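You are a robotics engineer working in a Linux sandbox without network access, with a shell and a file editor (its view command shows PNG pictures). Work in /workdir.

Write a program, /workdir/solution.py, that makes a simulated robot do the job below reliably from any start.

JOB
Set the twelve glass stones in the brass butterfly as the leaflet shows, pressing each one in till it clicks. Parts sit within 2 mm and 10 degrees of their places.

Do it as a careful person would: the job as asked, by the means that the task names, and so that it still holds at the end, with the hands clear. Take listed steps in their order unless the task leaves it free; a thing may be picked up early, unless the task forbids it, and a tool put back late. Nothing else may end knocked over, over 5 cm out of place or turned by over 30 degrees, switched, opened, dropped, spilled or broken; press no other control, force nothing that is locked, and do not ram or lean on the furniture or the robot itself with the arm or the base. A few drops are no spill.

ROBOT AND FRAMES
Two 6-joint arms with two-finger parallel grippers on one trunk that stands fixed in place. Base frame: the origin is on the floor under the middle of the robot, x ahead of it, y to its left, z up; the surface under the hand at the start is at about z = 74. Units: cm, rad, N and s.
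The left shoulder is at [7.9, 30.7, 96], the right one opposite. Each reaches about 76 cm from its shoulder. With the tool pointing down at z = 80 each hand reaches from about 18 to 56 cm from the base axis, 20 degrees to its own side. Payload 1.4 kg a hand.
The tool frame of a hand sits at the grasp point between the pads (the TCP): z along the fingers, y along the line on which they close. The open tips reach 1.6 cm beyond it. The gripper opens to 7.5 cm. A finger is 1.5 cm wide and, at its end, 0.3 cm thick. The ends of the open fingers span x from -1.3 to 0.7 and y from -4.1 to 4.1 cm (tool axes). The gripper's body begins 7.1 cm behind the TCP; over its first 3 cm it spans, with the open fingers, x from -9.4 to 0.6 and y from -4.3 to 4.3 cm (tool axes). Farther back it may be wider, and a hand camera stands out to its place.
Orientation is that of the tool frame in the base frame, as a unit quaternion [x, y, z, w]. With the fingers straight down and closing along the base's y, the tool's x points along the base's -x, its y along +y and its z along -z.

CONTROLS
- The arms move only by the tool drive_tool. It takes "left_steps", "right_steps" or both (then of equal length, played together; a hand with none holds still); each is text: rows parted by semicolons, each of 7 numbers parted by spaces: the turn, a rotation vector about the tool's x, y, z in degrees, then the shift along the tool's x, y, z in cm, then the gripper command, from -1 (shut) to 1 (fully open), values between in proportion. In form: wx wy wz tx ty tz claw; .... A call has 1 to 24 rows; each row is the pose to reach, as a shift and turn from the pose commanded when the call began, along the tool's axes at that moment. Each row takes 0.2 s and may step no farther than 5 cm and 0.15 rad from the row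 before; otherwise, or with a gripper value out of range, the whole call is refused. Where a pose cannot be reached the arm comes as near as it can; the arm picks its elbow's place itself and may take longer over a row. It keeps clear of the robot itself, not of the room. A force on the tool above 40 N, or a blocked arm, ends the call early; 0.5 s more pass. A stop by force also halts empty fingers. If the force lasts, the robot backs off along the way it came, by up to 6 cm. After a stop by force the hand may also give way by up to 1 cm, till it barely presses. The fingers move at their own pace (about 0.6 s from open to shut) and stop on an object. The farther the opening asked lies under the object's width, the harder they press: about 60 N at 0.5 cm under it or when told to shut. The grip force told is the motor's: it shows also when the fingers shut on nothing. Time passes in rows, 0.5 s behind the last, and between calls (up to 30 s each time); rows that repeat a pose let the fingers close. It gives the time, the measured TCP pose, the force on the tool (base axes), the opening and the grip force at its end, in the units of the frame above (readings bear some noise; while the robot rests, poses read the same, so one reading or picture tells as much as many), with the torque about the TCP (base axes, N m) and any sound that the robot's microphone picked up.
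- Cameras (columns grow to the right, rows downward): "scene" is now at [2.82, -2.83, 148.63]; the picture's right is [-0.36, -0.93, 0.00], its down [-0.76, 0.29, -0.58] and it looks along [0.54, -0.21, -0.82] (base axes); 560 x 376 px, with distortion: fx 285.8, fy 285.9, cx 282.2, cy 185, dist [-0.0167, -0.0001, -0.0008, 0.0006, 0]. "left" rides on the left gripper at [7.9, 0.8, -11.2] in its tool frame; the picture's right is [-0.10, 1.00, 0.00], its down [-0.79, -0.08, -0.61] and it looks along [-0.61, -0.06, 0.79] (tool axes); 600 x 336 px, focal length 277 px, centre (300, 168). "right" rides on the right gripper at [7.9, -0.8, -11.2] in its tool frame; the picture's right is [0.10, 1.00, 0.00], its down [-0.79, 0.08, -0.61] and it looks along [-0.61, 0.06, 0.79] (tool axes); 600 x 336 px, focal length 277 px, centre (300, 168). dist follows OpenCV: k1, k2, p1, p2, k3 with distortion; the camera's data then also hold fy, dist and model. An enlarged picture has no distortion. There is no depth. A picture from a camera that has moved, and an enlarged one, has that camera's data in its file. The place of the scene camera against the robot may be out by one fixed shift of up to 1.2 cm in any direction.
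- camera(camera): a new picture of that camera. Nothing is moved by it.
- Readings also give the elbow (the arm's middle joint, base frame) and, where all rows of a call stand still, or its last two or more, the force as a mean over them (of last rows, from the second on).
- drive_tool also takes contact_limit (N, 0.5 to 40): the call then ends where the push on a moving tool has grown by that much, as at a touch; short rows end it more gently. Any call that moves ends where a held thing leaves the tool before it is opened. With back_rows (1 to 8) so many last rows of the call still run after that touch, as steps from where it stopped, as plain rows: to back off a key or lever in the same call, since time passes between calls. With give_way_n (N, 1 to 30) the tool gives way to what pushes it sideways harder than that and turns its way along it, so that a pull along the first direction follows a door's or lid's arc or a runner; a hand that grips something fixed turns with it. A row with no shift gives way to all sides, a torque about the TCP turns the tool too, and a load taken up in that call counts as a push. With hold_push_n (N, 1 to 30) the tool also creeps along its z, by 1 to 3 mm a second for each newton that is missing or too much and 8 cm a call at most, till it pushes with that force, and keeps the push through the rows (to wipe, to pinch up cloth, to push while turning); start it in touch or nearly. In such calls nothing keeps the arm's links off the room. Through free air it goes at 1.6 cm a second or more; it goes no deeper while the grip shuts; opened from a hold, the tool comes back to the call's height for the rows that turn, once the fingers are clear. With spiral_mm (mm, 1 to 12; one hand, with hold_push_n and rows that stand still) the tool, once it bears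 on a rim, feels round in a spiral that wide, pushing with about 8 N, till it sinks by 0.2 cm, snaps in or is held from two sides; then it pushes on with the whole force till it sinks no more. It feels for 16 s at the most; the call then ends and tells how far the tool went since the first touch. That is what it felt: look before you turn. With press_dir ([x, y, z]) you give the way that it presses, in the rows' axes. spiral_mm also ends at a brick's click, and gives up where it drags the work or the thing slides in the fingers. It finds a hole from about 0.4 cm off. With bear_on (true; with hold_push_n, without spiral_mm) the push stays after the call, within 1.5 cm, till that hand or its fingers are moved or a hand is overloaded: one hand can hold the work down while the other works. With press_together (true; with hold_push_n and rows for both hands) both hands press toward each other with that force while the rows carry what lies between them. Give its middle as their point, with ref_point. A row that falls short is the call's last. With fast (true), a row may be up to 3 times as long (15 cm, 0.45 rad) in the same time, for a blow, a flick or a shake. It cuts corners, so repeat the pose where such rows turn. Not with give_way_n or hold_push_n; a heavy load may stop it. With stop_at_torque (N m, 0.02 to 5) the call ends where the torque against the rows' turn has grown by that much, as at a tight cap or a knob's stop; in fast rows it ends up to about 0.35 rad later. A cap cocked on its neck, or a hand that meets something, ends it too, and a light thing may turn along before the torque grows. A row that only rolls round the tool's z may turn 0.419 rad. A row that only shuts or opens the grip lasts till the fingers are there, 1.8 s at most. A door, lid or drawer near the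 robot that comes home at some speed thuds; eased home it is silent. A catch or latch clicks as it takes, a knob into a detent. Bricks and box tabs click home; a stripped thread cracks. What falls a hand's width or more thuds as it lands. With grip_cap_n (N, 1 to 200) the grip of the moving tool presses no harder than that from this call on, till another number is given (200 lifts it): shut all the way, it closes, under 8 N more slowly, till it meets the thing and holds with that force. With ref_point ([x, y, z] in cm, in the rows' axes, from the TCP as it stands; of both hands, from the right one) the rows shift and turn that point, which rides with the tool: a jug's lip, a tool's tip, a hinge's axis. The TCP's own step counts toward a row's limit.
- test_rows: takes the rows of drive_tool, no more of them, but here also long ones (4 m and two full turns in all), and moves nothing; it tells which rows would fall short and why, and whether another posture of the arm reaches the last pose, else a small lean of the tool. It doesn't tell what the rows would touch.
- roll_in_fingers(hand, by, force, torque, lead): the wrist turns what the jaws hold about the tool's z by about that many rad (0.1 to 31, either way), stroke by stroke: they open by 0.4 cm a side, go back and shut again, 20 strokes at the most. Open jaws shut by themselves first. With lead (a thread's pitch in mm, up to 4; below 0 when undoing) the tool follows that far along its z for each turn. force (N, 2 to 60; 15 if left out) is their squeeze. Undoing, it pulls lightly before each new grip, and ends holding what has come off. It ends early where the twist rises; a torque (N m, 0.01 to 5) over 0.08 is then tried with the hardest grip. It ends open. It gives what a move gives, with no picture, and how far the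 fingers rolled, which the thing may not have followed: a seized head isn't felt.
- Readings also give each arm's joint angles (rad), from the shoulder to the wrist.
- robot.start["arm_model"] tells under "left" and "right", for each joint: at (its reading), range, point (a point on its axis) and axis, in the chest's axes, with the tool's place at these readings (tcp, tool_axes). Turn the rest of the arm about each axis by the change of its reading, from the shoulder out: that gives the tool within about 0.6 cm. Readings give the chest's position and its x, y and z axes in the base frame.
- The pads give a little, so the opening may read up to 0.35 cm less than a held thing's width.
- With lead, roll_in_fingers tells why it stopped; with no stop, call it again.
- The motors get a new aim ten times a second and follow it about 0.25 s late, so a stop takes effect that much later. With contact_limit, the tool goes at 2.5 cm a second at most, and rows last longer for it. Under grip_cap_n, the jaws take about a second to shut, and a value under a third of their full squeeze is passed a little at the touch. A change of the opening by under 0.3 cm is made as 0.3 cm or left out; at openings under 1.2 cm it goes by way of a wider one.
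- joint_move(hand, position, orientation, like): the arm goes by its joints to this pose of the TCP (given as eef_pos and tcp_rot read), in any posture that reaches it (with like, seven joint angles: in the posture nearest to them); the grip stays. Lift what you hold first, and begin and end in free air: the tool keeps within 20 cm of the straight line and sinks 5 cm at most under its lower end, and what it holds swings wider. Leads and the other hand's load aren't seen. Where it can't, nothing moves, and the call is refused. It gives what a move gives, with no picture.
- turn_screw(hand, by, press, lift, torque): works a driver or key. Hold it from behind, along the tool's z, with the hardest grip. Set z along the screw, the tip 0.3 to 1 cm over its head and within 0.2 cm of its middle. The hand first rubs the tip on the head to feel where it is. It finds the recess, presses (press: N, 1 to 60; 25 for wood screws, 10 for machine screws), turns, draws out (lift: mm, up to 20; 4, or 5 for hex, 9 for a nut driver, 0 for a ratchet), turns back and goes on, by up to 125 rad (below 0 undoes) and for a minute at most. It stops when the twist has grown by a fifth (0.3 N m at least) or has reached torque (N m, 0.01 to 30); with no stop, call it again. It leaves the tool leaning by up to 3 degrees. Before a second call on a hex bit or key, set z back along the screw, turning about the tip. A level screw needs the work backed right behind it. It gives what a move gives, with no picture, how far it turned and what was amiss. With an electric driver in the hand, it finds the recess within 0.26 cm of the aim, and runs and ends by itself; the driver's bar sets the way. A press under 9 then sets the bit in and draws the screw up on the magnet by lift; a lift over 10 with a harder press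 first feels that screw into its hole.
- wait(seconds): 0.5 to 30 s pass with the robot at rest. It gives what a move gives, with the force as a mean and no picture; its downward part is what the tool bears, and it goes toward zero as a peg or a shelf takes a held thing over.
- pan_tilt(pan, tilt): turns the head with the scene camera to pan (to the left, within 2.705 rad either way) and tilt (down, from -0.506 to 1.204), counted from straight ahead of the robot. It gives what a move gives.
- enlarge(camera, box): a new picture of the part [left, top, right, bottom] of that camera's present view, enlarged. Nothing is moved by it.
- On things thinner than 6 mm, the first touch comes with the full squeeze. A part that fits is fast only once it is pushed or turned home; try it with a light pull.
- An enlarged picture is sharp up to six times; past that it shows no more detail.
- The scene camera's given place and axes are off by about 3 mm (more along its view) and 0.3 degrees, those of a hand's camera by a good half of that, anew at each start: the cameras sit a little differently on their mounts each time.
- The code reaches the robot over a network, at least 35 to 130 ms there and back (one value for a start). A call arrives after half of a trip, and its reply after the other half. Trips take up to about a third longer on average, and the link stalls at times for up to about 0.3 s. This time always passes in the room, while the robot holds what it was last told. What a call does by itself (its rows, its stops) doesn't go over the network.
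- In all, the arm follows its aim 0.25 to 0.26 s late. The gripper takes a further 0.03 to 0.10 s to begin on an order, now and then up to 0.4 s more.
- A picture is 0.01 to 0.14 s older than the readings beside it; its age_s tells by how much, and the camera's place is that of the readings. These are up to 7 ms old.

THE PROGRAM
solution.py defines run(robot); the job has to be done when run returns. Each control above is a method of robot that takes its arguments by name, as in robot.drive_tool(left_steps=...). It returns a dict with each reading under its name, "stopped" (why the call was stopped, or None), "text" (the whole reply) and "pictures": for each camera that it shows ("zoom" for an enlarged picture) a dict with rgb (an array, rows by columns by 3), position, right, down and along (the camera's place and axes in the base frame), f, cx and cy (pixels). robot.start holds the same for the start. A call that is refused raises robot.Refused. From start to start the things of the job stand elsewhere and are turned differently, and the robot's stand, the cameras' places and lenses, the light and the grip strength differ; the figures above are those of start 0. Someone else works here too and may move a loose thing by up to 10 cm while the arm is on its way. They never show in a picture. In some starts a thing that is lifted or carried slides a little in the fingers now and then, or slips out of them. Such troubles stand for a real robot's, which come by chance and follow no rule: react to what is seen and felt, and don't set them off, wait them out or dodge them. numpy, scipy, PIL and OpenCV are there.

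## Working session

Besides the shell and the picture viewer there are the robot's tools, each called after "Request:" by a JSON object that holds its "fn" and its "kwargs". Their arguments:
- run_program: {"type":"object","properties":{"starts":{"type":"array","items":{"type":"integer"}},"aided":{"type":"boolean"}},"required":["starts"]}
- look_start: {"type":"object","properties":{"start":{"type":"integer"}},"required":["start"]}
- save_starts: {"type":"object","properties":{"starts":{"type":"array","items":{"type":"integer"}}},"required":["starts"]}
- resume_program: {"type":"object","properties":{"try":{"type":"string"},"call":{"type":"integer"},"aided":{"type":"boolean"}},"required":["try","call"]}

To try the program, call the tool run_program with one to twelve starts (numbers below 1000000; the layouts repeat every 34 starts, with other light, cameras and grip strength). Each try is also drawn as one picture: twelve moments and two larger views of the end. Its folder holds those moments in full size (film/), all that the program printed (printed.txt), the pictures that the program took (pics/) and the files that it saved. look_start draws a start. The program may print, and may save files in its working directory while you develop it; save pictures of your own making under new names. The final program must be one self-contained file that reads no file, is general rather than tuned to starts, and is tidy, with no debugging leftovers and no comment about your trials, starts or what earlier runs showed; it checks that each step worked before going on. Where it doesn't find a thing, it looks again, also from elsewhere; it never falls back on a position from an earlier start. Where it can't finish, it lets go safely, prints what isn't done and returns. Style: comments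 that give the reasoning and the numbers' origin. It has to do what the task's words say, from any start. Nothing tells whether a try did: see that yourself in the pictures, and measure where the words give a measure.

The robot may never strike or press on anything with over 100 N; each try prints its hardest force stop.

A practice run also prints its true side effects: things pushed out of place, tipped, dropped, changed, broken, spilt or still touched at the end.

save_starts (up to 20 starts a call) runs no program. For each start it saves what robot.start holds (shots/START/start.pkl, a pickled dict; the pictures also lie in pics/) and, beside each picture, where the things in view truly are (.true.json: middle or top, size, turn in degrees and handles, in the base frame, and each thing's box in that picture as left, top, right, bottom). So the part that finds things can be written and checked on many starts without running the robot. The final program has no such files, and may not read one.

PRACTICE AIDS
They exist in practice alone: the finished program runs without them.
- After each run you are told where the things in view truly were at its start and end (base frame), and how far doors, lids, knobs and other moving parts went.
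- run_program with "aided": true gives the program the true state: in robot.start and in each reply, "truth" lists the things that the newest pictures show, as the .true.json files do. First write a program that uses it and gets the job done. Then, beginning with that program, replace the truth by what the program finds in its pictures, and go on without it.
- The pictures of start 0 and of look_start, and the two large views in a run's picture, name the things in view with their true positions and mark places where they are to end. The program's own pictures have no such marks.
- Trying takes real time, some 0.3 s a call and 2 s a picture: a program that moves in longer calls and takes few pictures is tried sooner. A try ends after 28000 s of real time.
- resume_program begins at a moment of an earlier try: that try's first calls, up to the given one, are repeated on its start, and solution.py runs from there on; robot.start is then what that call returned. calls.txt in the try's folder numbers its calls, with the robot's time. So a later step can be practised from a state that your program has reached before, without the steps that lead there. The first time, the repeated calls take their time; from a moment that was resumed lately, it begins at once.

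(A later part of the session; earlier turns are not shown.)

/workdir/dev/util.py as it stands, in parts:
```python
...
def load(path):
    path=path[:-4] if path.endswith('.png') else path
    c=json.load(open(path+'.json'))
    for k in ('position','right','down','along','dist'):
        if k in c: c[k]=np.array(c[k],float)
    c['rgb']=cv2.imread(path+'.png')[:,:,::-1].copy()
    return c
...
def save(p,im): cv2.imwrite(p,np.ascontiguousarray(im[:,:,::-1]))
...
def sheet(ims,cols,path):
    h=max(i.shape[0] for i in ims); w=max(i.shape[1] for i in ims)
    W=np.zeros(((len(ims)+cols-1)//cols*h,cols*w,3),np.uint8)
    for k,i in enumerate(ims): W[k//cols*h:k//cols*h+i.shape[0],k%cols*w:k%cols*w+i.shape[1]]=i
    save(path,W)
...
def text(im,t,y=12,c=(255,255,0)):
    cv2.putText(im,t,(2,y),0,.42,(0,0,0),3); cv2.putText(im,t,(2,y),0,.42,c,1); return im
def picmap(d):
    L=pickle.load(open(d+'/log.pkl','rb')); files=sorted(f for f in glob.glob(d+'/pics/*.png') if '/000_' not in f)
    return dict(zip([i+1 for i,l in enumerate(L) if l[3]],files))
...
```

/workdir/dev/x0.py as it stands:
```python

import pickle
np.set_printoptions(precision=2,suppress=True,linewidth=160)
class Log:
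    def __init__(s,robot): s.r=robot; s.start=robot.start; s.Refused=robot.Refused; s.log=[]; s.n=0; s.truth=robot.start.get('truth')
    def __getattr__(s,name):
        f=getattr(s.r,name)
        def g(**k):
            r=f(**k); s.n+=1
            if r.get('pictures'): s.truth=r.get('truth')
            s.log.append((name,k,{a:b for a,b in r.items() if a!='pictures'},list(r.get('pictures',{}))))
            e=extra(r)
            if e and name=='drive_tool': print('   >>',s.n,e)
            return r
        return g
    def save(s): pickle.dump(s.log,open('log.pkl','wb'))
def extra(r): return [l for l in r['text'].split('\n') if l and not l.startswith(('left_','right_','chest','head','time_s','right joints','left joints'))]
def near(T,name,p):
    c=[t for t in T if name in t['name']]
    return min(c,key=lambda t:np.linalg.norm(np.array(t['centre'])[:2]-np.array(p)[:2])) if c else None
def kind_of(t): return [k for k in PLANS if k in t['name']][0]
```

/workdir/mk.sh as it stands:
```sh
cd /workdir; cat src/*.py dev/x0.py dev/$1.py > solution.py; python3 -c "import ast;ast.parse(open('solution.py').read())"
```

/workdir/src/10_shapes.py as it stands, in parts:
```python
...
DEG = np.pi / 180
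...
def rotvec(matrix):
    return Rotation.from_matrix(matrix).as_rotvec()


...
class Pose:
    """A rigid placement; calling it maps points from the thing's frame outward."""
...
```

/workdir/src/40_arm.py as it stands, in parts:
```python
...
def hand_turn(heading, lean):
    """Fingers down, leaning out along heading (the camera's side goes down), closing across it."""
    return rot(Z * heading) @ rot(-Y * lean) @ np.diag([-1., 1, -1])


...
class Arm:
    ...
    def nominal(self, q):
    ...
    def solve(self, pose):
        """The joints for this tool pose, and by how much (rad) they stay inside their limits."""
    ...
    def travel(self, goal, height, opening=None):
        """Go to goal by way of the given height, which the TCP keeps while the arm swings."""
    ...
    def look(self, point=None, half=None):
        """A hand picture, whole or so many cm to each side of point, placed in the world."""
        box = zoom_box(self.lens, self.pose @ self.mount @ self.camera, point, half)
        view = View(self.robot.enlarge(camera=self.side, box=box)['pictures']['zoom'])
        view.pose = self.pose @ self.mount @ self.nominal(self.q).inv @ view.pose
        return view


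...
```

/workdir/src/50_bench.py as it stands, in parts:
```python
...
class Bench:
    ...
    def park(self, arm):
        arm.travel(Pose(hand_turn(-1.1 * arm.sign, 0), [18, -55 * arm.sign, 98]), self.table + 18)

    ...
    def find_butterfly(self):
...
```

```bash
cd /workdir && for s in 1 7 20 22; do echo "== $s"; grep -E "found|again|width|  held|PRESS|>>|lean|^right" runs/011_start$s/printed.txt | grep -v "^right.*\[.*\] \[.*\] \[.*\] [0-9]*\.[0-9]x" | cut -c1-150 | grep -v "^right" ; done; python3 - <<'EOF'
import pickle,numpy as np
np.set_printoptions(precision=2,suppress=True,linewidth=200)
for s in (1,7,20,22):
    R=pickle.load(open(f'/workdir/runs/011_start{s}/res.pkl','rb')); last=None
    for k,m,real,p,r,c,t,f,q,df in R:
        if k!=last: print(); print(s,k,end=': '); last=k
        print(m[0],'%s'%(c[2] if c else None),end=' ')
EOF
```

```text
== 1
black found [48.97 11.03 74.45] [ 33. 159. -66.] 0.11 pred [47.61  8.16 73.2 ]
green found [31.51  0.31 74.36] [-0.  1. 25.] 1.02 pred [31.81  0.16 74.  ]
  again [-0.07  0.03  0.06] 1.0
  width 2.05 2.165063509461097
  held [-0.09  0.07  0.1 ] rot [ 0.   0.9 -0. ] 1.48 middle [0.24 0.04 1.38]
  lean 20.0 margin (array([ 0.2 ,  0.82,  1.54,  0.38,  0.06, -0.28]), np.float64(1.1206695407312934))
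red found [61.78 -2.95 73.5 ] [ 0. -0. 17.] 1.25 pred [61.81 -3.24 73.2 ]
  again [-0.    0.03  0.3 ] 1.11
  width 1.63 1.7654135047258148
  held [0.07 0.06 0.  ] rot [ 0.1 -0.3  0.3] 1.17 middle [0.24 0.05 1.51]
  lean 32.0 margin (array([ 0.12,  0.51,  2.19, -0.17, -0.01, -0.04]), np.float64(0.8127713202096909))
   >> 254 ['heard: snap']
  PRESS red 14 ['heard: snap'] [ 0.34  0.11 -0.13] rot [-0.1 -0.8  0.1] [-2.2, 0.8, 14.4]
purple found [40.08  3.71 73.71] [ -0.   0. 160.] 1.11 pred [40.41  3.56 73.2 ]
  again [ 0.18 -0.16 -0.02] 1.28
  width 1.44 1.6
  held [ 0.03 -0.05  0.11] rot [-0.2  0.  -0.2] 1.83 middle [0.15 0.   1.34]
  lean 20.0 margin (array([ 0.36,  0.69,  1.79,  0.28, -0.17,  0.36]), np.float64(1.2122926174816369))
white found [32.48 -8.44 74.37] [ 0.  0. 46.] 1.21 pred [32.81 -8.34 74.  ]
  again [0.12 0.01 0.02] 0.96
  width 1.25 1.3730993925645225
  held [ 0.03 -0.03 -0.09] rot [ 0.5  0.1 -0.7] 1.39 middle [ 0.37 -0.01  1.61]
  lean 32.0 margin (array([ 0.15,  0.76,  1.71,  0.05, -0.02, -0.03]), np.float64(1.2573644109100401))
   >> 507 ['heard: snap']
  PRESS white 20 ['heard: snap'] [-1.24 -0.45 -1.09] rot [ 0.8 -0.3 -5.5] [3.2, 0.2, 16.3]
== 7
pink found [30.31  1.67 74.53] [-0.  1. 79.] 0.83 pred [30.28  1.48 74.24]
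  again [ 0.15 -0.1   0.02] 0.9
  width 1.69 1.8
  held [ 0.01 -0.06  0.07] rot [0.7 0.7 0.1] 1.56 middle [0.27 0.01 1.4 ]
  lean 20.0 margin (array([-0.13,  0.83,  1.54,  0.38,  0.  , -0.03]), np.float64(1.117250447046279))
blue found [42.55  4.17 73.55] [-1. 31.  7.] 0.1 pred [42.98  4.98 73.44]
red found [48.01 -1.8  73.6 ] [ 0.  1. 61.] 1.14 pred [47.78 -1.92 73.44]
  again [-0.11  0.1   0.07] 1.1
  width 1.67 1.765413504725815
  held [-0.09  0.1  -0.04] rot [ 0.5  1.  -0.6] 1.16 middle [0.33 0.01 1.49]
  lean 32.0 margin (array([-0.13,  0.6 ,  2.05, -0.1 , -0.07,  0.15]), np.float64(0.9540517636384345))
   >> 263 ['heard: snap']
  PRESS red 14 ['heard: snap'] [ 0.22 -0.12 -0.08] rot [ 0.  -1.  -0.4] [-1.4, 0.2, 14.6]
blue found [53.34 -4.75 73.68] [-0.  0. 18.] 1.07 pred [53.18 -4.72 73.44]
  again [ 0.03 -0.07  0.01] 1.12
  width 2.65 2.746198785129045
  held [-0.06  0.13  0.02] rot [0.2 0.2 0.1] 1.32 middle [0.28 0.02 1.45]
  lean 20.0 margin (array([-0.06,  0.73,  1.72,  0.32,  0.05, -0.14]), np.float64(1.1821896635356093))
== 20
red found [32.17  7.33 72.94] [-0.  3. 60.] 1.15 pred [32.2   7.18 72.65]
  again [-0.05  0.04  0.19] 1.23
  width 1.65 1.7654135047258148
  held [-0.01 -0.09  0.04] rot [ 0.4  0.4 -0.1] 1.98 middle [ 0.32 -0.06  1.48]
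  lean 20.0 margin (array([ 0.09,  0.64,  1.89,  0.22,  0.08, -0.11]), np.float64(1.1110383859237072))
pink found [ 47.93 -40.55  72.89] [ -1.   1. -11.] 0.94 pred [ 48.1  -40.32  72.65]
  again [-0.   -0.17  0.  ] 0.98
  width 1.65 1.8
  held [-0.09  0.08  0.12] rot [-0.2  0.7  0.1] 1.12 middle [0.41 0.06 1.29]
  lean 32.0 margin (array([ 0.09,  0.65,  1.97, -0.08,  0.  ,  0.08]), np.float64(1.0337894891848358))
   >> 251 ['heard: snap']
  PRESS pink 14 ['heard: snap'] [-0.06  0.01  0.03] rot [-0.2  0.7  0.1] [2.1, 0.7, 13.7]
purple found [37.38  5.93 73.04] [  2.  -0. 156.] 1.15 pred [37.4   5.78 72.65]
  again [ 0.13 -0.1   0.05] 1.16
  width 1.42 1.6
  held [0.13 0.05 0.06] rot [ 0.2 -0.2  0.4] 1.67 middle [0.31 0.1  1.43]
  lean 20.0 margin (array([ 0.33,  0.68,  1.82,  0.26, -0.08,  0.31]), np.float64(1.1834349982089465))
== 22
blue found [ 51.25 -43.76  73.01] [  0.   0. 130.] 1.13 pred [ 51.47 -43.38  72.89]
  again [ 0.02 -0.05  0.05] 1.18
  width 2.63 2.746198785129045
  held [-0.03 -0.02  0.04] rot [ 0.1 -0.2 -0.2] 1.3 middle [ 0.31 -0.01  1.42]
  lean 20.0 margin (array([ 0.21,  0.79,  1.62,  0.33,  0.02, -0.06]), np.float64(1.1673960941923465))
green found [46.94  3.32 73.16] [  -1.   -0. -171.] 1.01 pred [46.87  3.22 72.89]
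  again [ 0.04 -0.04 -0.01] 1.03
  width 2.03 2.1650635094610964
  held [-0.26 -0.01  0.08] rot [-0.4  0.1 -0.1] 1.15 middle [0.09 0.05 1.59]
  lean 32.0 margin (array([ 0.21,  0.5 ,  2.21, -0.15,  0.19, -0.34]), np.float64(0.7899528502002777))
  PRESS green 28 [] [ 1.   -0.3  -1.15] rot [ 0.3 -1.6  0.8] [2.6, 0.4, 23.6]
   >> 236 ['heard: snap']
red found [ 49.07 -30.95  72.99] [ 0.  1. 17.] 1.12 pred [ 49.27 -30.78  72.89]
  again [ 0.07 -0.08 -0.01] 1.12
  width 1.64 1.7654135047258148
  held [-0.02  0.16  0.04] rot [ 0.2  1.1 -0. ] 1.77 middle [0.19 0.03 1.45]
  lean 20.0 margin (array([ 0.11,  0.74,  1.71,  0.28,  0.05, -0.15]), np.float64(1.2202437881546668))
pink found [ 41.85 -38.93  73.02] [-0.  1.  4.] 0.88 pred [ 42.07 -38.58  72.89]
  again [0.02 0.02 0.03] 0.82
  width 1.66 1.8
  held [-0.14 -0.01  0.03] rot [-0.1  1.1  0.1] 1.13 middle [ 0.36 -0.02  1.45]
  lean 32.0 margin (array([ 0.12,  0.73,  1.79, -0.  , -0.03,  0.04]), np.float64(1.210733064767888))
   >> 476 ['heard: snap']
  PRESS pink 14 ['heard: snap'] [-1.07 -0.81 -0.82] rot [-0.2  0.4 -1.3] [-3.1, 0.5, 14.5]

1 green: i 75.1 o 75.5 s 75.1 f 75.2 i 75.2 o 75.2 s 75.5 f 75.4 i 75.2 o 75.2 s 75.2 f 75.2 i 75.2 o 75.2 s 75.2 f 75.5 
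1 red: i 75.1 o 75.1 s 75.1 f 75.1 i 75.1 o 75.1 s 75.2 f 75.1 i 75.1 o 75.1 s 75.1 f 75.1 i 75.1 
1 purple: i 75.2 o 75.2 s 75.2 f 75.1 i 75.2 o 75.2 s 75.1 f 75.2 i 75.2 o 75.2 s 75.2 f 75.5 i 75.2 o 75.2 s 75.2 f 75.1 
1 white: i 75.1 o 75.1 s 75.1 f 75.4 i 75.1 o 75.1 s 75.4 f 75.4 i 75.1 o 75.3 s 75.4 f 75.4 i 75.4 o 75.1 
7 pink: i 75.1 o 75.1 s 75.1 f 75.4 i 75.4 o 75.5 s 75.2 f 75.1 i 75.1 o 75.1 s 75.1 f 75.1 i 75.2 o 75.2 s 75.2 f 75.2 
7 red: i 75.1 o 75.1 s 75.4 f 75.1 i 75.1 o 75.1 s 75.1 f 75.1 i 75.1 o 75.1 s 75.1 f 75.1 i 75.1 
7 blue: i 75.2 o 75.2 s 75.1 f 75.2 i 75.2 o 75.2 s 75.1 f 75.2 i 75.4 o 75.2 s 75.1 f 75.1 i 75.2 o 75.2 s 75.2 f 75.1 
20 red: i 75.1 o 75.1 s 75.1 f 75.1 i 75.1 o 75.1 s 75.1 f 75.1 i 75.1 o 75.1 s 75.1 f 75.1 i 75.1 o 75.1 s 75.1 f 75.1 
20 pink: i 75.4 o 75.5 s 75.1 f 75.1 i 75.1 o 75.2 s 75.4 f 75.4 i 75.4 o 75.5 s 75.4 f 75.4 i 75.4 o 75.1 s 75.1 
20 purple: i 75.2 o 75.2 s 75.1 f 75.1 i 75.2 o 75.2 s 75.1 f 75.1 i 75.2 o 75.2 s 75.1 f 75.2 i 75.2 o 75.2 s 75.3 f 75.2 
22 blue: i 75.2 o 75.2 s 75.1 f 75.2 i 75.2 o 75.2 s 75.2 f 75.2 i 75.2 o 75.2 s 75.2 f 75.2 i 75.2 o 75.2 s 75.2 f 75.2 
22 green: i 75.1 o 75.1 s 75.1 f 75.1 i 75.1 o 75.1 s 75.1 f 75.1 i 75.1 o 75.2 s 75.4 f 75.1 i 75.1 
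22 red: i 75.1 o 75.1 s 75.1 f 75.4 i 75.1 o 75.1 s 75.4 f 75.1 i 75.1 o 75.1 s 75.1 f 75.4 i 75.1 o 75.2 s 75.4 f 75.1 
22 pink: i 75.4 o 75.5 s 75.4 f 75.4 i 75.4 o 75.1 s 75.1 f 75.1 i 75.1 o 75.2 s 75.1 f 75.2 i 75.2 o 75.2 
```

```bash
cd /workdir && python3 - <<'EOF'
import pickle,numpy as np
np.set_printoptions(precision=2,suppress=True,linewidth=200)
for s,ns in ((1,(254,507)),(7,(263,)),(20,(251,)),(22,(236,476))):
    L=pickle.load(open(f'/workdir/runs/011_start{s}/log.pkl','rb'))
    for n in ns:
        print(s,n)
        for i in range(n-(11 if n==236 else 6),n+1):
            name,k,r,p=L[i-1]
            if name=='drive_tool': print('  ',i,r['time_s'],r['right_eef_pos'],r['right_force'],r['right_grip_width'],'snap' in r['text'])
            else: print('  ',i,name,[ (t['name'][-11:],t['centre'],t['tilt']) for t in r['truth'] if 'stone' in t['name']][:2], 'snap' in r['text'])
EOF
grep -A18 "green found" runs/011_start22/printed.txt | cut -c1-170 | tail -13
```

```text
1 254
   248 437.3 [46.15, -25.4, 77.25] [-2.2, -1.2, 4.5] 1.63 False
   249 enlarge [('urple stone', [40.4, 2.8, 74.7], 0), ('black stone', [45.8, 2.6, 74.7], 0)] False
   250 438.6 [46.11, -25.37, 77.2] [0.1, 0.5, 7.0] 1.63 False
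   251 439.7 [46.05, -25.42, 77.11] [0.9, 0.1, 9.6] 1.63 False
   252 440.9 [46.0, -25.46, 77.06] [-1.4, 0.8, 11.4] 1.63 False
   253 442.0 [45.9, -25.53, 76.92] [-2.7, 0.6, 12.7] 1.63 False
   254 443.1 [45.82, -25.44, 76.78] [-2.2, 0.8, 14.4] 1.63 True
1 507
   501 868.6 [54.49, -23.62, 77.42] [3.7, 1.6, 4.8] 1.25 False
   502 869.8 [54.43, -23.69, 77.38] [4.6, 1.0, 5.0] 1.25 False
   503 871.0 [54.28, -23.66, 77.21] [-0.1, 0.1, 7.8] 1.25 False
   504 872.2 [54.25, -23.67, 77.15] [2.9, 0.7, 8.7] 1.25 False
   505 873.3 [54.17, -23.69, 77.03] [5.6, 0.9, 11.5] 1.25 False
   506 874.5 [53.93, -23.56, 76.81] [3.7, 1.5, 12.1] 1.25 False
   507 875.6 [53.87, -23.66, 76.58] [3.2, 0.2, 16.3] 1.25 True
7 263
   257 460.8 [50.05, -36.52, 76.74] [-6.6, -0.1, 7.4] 1.66 False
   258 enlarge [('urple stone', [40.0, -35.9, 75.0], 0), ('black stone', [31.5, -23.4, 75.5], 0)] False
   259 462.2 [50.0, -36.53, 76.72] [-0.7, 0.3, 6.2] 1.66 False
   260 463.4 [49.93, -36.5, 76.66] [-0.1, -1.2, 9.0] 1.66 False
   261 464.6 [49.89, -36.52, 76.62] [-1.1, 0.6, 10.4] 1.66 False
   262 465.8 [49.82, -36.51, 76.53] [-1.5, 0.7, 11.6] 1.66 False
   263 467.0 [49.68, -36.55, 76.36] [-1.4, 0.2, 14.6] 1.66 True
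20 251
   245 448.8 [51.6, -25.25, 76.96] [-3.5, 0.9, 5.6] 1.65 False
   246 enlarge [('urple stone', [38.2, 6.5, 74.7], 0), ('black stone', [43.0, -5.6, 74.7], 0)] False
   247 450.2 [51.57, -25.25, 76.89] [1.1, 0.9, 7.0] 1.65 False
   248 451.5 [51.5, -25.11, 76.79] [-3.0, 0.4, 11.7] 1.65 False
   249 452.7 [51.5, -25.28, 76.76] [0.0, 0.9, 10.2] 1.65 False
   250 453.9 [51.4, -25.32, 76.67] [-1.7, 0.6, 12.9] 1.65 False
   251 455.1 [51.27, -25.29, 76.54] [2.1, 0.7, 13.7] 1.65 True
22 236
   225 413.6 [44.3, -20.27, 77.02] [0.0, -0.2, 5.3] 2.03 False
   226 414.8 [44.22, -20.21, 76.94] [-1.1, 0.3, 6.8] 2.03 False
   227 416.0 [44.18, -20.33, 76.89] [-0.9, 0.8, 9.6] 2.03 False
   228 417.2 [44.13, -20.31, 76.82] [-0.1, 0.6, 12.1] 2.03 False
   229 418.4 [44.01, -20.27, 76.71] [-0.8, -0.6, 15.5] 2.03 False
   230 419.7 [43.95, -20.28, 76.63] [-0.4, 0.0, 17.4] 2.03 False
   231 420.9 [43.72, -20.39, 76.44] [-0.4, -0.7, 19.0] 2.03 False
   232 422.1 [43.65, -20.42, 76.34] [2.1, 0.6, 20.5] 2.03 False
   233 423.4 [43.4, -20.44, 75.9] [2.6, 0.4, 23.6] 2.03 False
   234 enlarge [('urple stone', [41.2, -20.8, 75.0], 0), ('black stone', [52.4, -5.8, 75.0], 90)] False
   235 425.0 [44.4, -20.3, 77.01] [-1.8, 0.4, 4.1] 2.03 False
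   236 426.0 [44.32, -20.37, 76.89] [-0.5, 0.2, 1.7] 3.04 True
22 476
   470 847.1 [53.75, -25.34, 77.23] [2.3, 2.0, 3.6] 1.66 False
   471 enlarge [('urple stone', [41.0, -20.7, 75.0], 0), ('black stone', [52.5, -6.1, 75.0], 90)] False
   472 848.5 [53.68, -25.37, 77.05] [-2.7, 0.7, 6.2] 1.66 False
   473 849.7 [53.66, -25.36, 76.99] [-3.4, 0.7, 7.8] 1.66 False
   474 850.9 [53.65, -25.32, 76.91] [-1.3, 0.1, 9.7] 1.66 False
   475 852.2 [53.59, -25.36, 76.87] [0.3, 1.5, 12.0] 1.66 False
   476 853.6 [53.4, -25.38, 76.59] [-3.1, 0.5, 14.5] 1.66 True
  in     off [-0.12 -0.   -0.08] n4 -> [ 0.12 -0.02  0.19] rot [-0.2  0.3  0.1] held [-0.06  0.03 -0.02] rot [ 0.1  0.4 -0.1] 0.47 389 fly [-0.06  0.1  -0.11] # 159
  out    off [-0.22  0.13 -0.06] n2 -> [ 0.01 -0.03  0.14] rot [ 0.5 -0.1  0.5] held [-0.13  0.02 -0.08] rot [ 0.1 -0.   0.1] 0.49 394 fly [-0.03 -0.21  0.08] # 165
  side   off [-0.18 -0.13 -0.07] n1 -> [ 0.03 -0.04  0.14] rot [-0.1 -0.   0.5] held [ 0.02 -0.01  0.01] rot [ 0.5 -0.  -0.1] 0.55 387 fly [-0.01 -0.07 -0.09] # 170
  flat   off [-0.05  0.03 -0.08] n0 -> [-0.01 -0.03  0.13] rot [-1.   0.   0.4] held [-0.03  0.   -0.03] rot [-0.9 -0.   0.4] 0.53 382 fly [-0.07  0.2  -0.03] # 174
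  in     off [-0.09 -0.01  0.03] n0 -> [-0.04 -0.04  0.11] rot [-0.6  0.2  0.2] held [-0.04 -0.05 -0.  ] rot [-0.3  0.2  0. ] 0.60 384 fly [0.03 0.06 0.05] # 178
  out    off [-0.03 -0.01 -0.08] n1 -> [-0.09 -0.06  0.1 ] rot [ 0.  -0.2  0.7] held [-0.04  0.03  0.  ] rot [-0.1  0.   0.3] 0.59 386 fly [ 0.1  -0.21  0.08] # 183
  side   off [-0.03  0.1   0.03] n1 -> [-0.11 -0.07  0.08] rot [0.3 0.4 0.6] held [-0.01 -0.03 -0.04] rot [0.4 0.3 0.3] 0.55 385 fly [-0.09  0.01 -0.09] # 188
  flat   off [-0.07 -0.1   0.06] n2 -> [-0.16 -0.05  0.06] rot [-0.2  0.4 -0.7] held [-0.1  -0.01 -0.01] rot [ 0.  -0.1 -0.4] 0.67 385 fly [-0.04  0.04  0.02] # 194
  in     off [-0.15  0.11 -0.02] n1 -> [-0.21 -0.05  0.03] rot [-0.2  0.6  0.2] held [-0.01  0.02 -0.04] rot [-0.2  0.5 -0.2] 0.66 379 fly [-0.05  0.03 -0.01] # 199
  out    off [-0.    0.04 -0.02] n3 -> [-0.12 -0.07  0.08] rot [ 0.2 -0.2  0.2] held [ 0.08 -0.01  0.05] rot [-0.1 -0.3 -0.1] 0.72 379 fly [ 0.08 -0.17  0.09] # 206
  side   off [-0.17  0.02  0.01] n2 -> [-0.34 -0.65  0.37] rot [-1.5  1.1  1.8] held [0.01 0.02 0.04] rot [-0.2 -0.1  0.7] 0.66 379 fly [ 0.01 -0.1  -0.11] # 212
  flat   off [ 0.   -0.07 -0.02] n2 -> [-0.11 -0.06  0.08] rot [-0.1  0.2  0. ] held [ 0.01  0.01 -0.03] rot [ 0.3 -0.1  0.2] 0.60 381 fly [-0.19  0.13  0.01] # 218
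  in     off [-0.07  0.06 -0.02] n2 -> [-0.2  -0.05  0.04] rot [-0.2  0.6 -0.7] held [-0.08 -0.02 -0.06] rot [-0.1  0.5 -1. ] 0.63 390 fly [-0.02  0.02  0.  ] # 224
```

```bash
cd /workdir && cat > dev/t17.py <<'EOF'
import sys; sys.path.insert(0,'dev')
from util import *
ims=[]
for a in sys.argv[1:]:
    d,n=a.split(':'); pm=picmap('runs/'+d); n=min(pm,key=lambda k:abs(k-int(n))); ims.append(text(load(pm[n])['rgb'],'%s %d'%(d,n)))
sheet(ims,2 if len(ims)<7 else 3,'v/a.png')
EOF
python3 dev/t17.py 011_start1:444 011_start1:508 011_start22:418 011_start22:235 011_start20:279 011_start7:312
```

```text
(no output)
```

View /workdir/v/a.png

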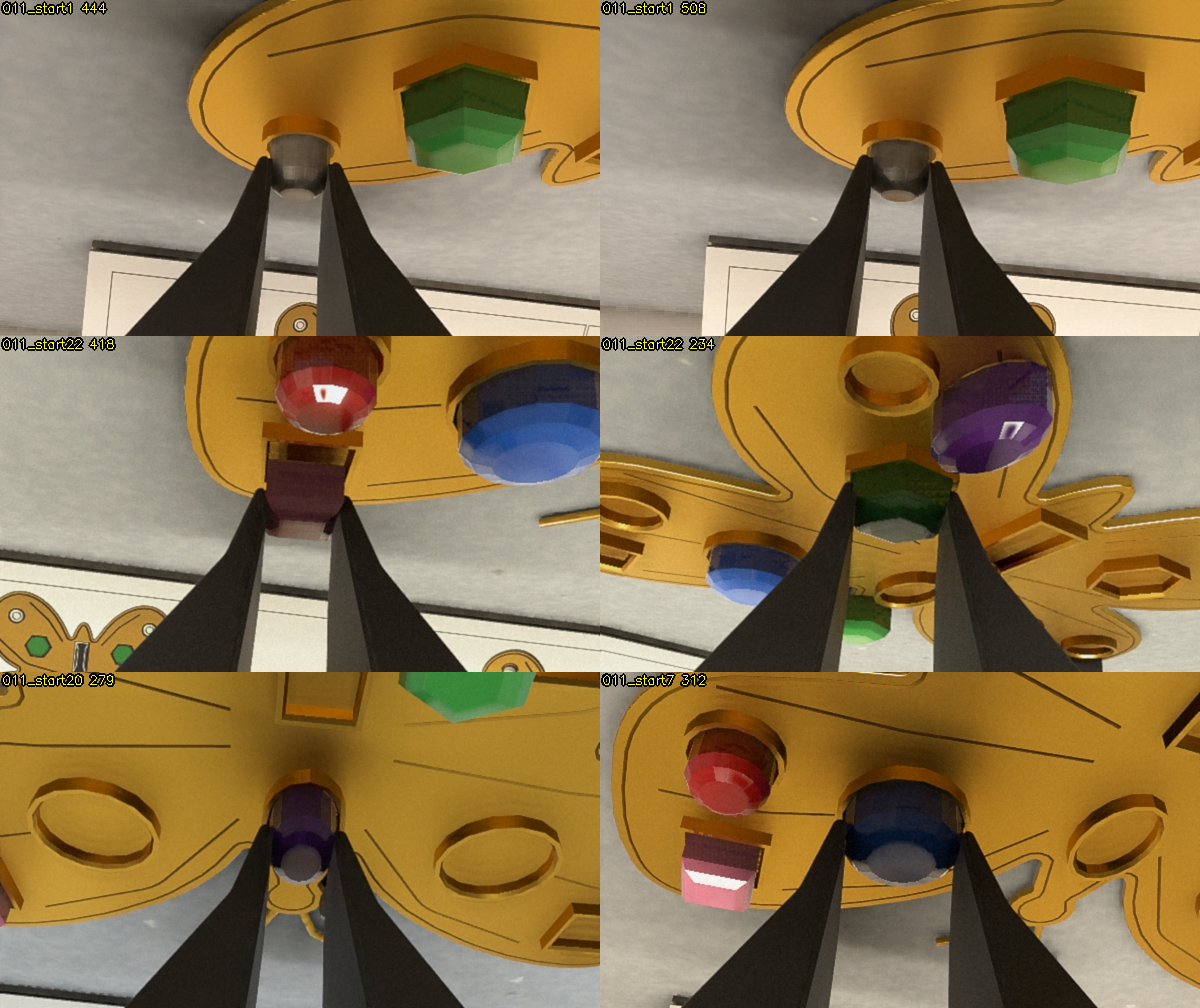

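```bash
cd /workdir && cat > dev/x4.py <<'EOF'
def run(robot):
    robot=Log(robot); B=Bench(robot)
    try: go(B,robot)
    finally: robot.save()
def go(B,robot):
    for a in B.arms: B.park(a)
    B.find_butterfly(); B.look(); T=robot.truth; whole=robot.n; tiles=[]
    for x in (26,43,61):
        for y in (-38,-10,18):
            B.look(np.array([x,y,B.table]),12); tiles.append(robot.n)
    pickle.dump((whole,tiles,T,B.fly.R,B.fly.p),open('data.pkl','wb'))
    arm=B.arms[0]; rng=np.random.default_rng(int(B.fly.p[0]*1000)); out=[]
    arm.travel(Pose(hand_turn(0,.2),[40,-25,90]),90)
    for i in range(25):
        h=rng.uniform(-1.9,2.6); lean=rng.uniform(-30,50)*DEG; a=rng.uniform(-.6,1.3); z=rng.choice([76,76,80,86])
        P=[Pose(hand_turn(h,lean),arm.base*[1,1,0]+[r*np.cos(a),r*np.sin(a),z]) for r in np.arange(48,13,-1.5)]
        P=[p for p in P if arm.solve(p)[1]>0]
        if len(P)<3: continue
        s=arm.nominal(arm.aim).inv
        try: r=robot.test_rows(right_steps=';'.join(' '.join('%.3f'%v for v in (*rotvec((s@p).R)/DEG,*(s@p).p,1)) for p in P))
        except robot.Refused as e: continue
        out.append(([arm.solve(p)[0] for p in P],r['text']))
    pickle.dump(out,open('body.pkl','wb'))
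EOF
sh mk.sh x4
```

```text
(no output)
```

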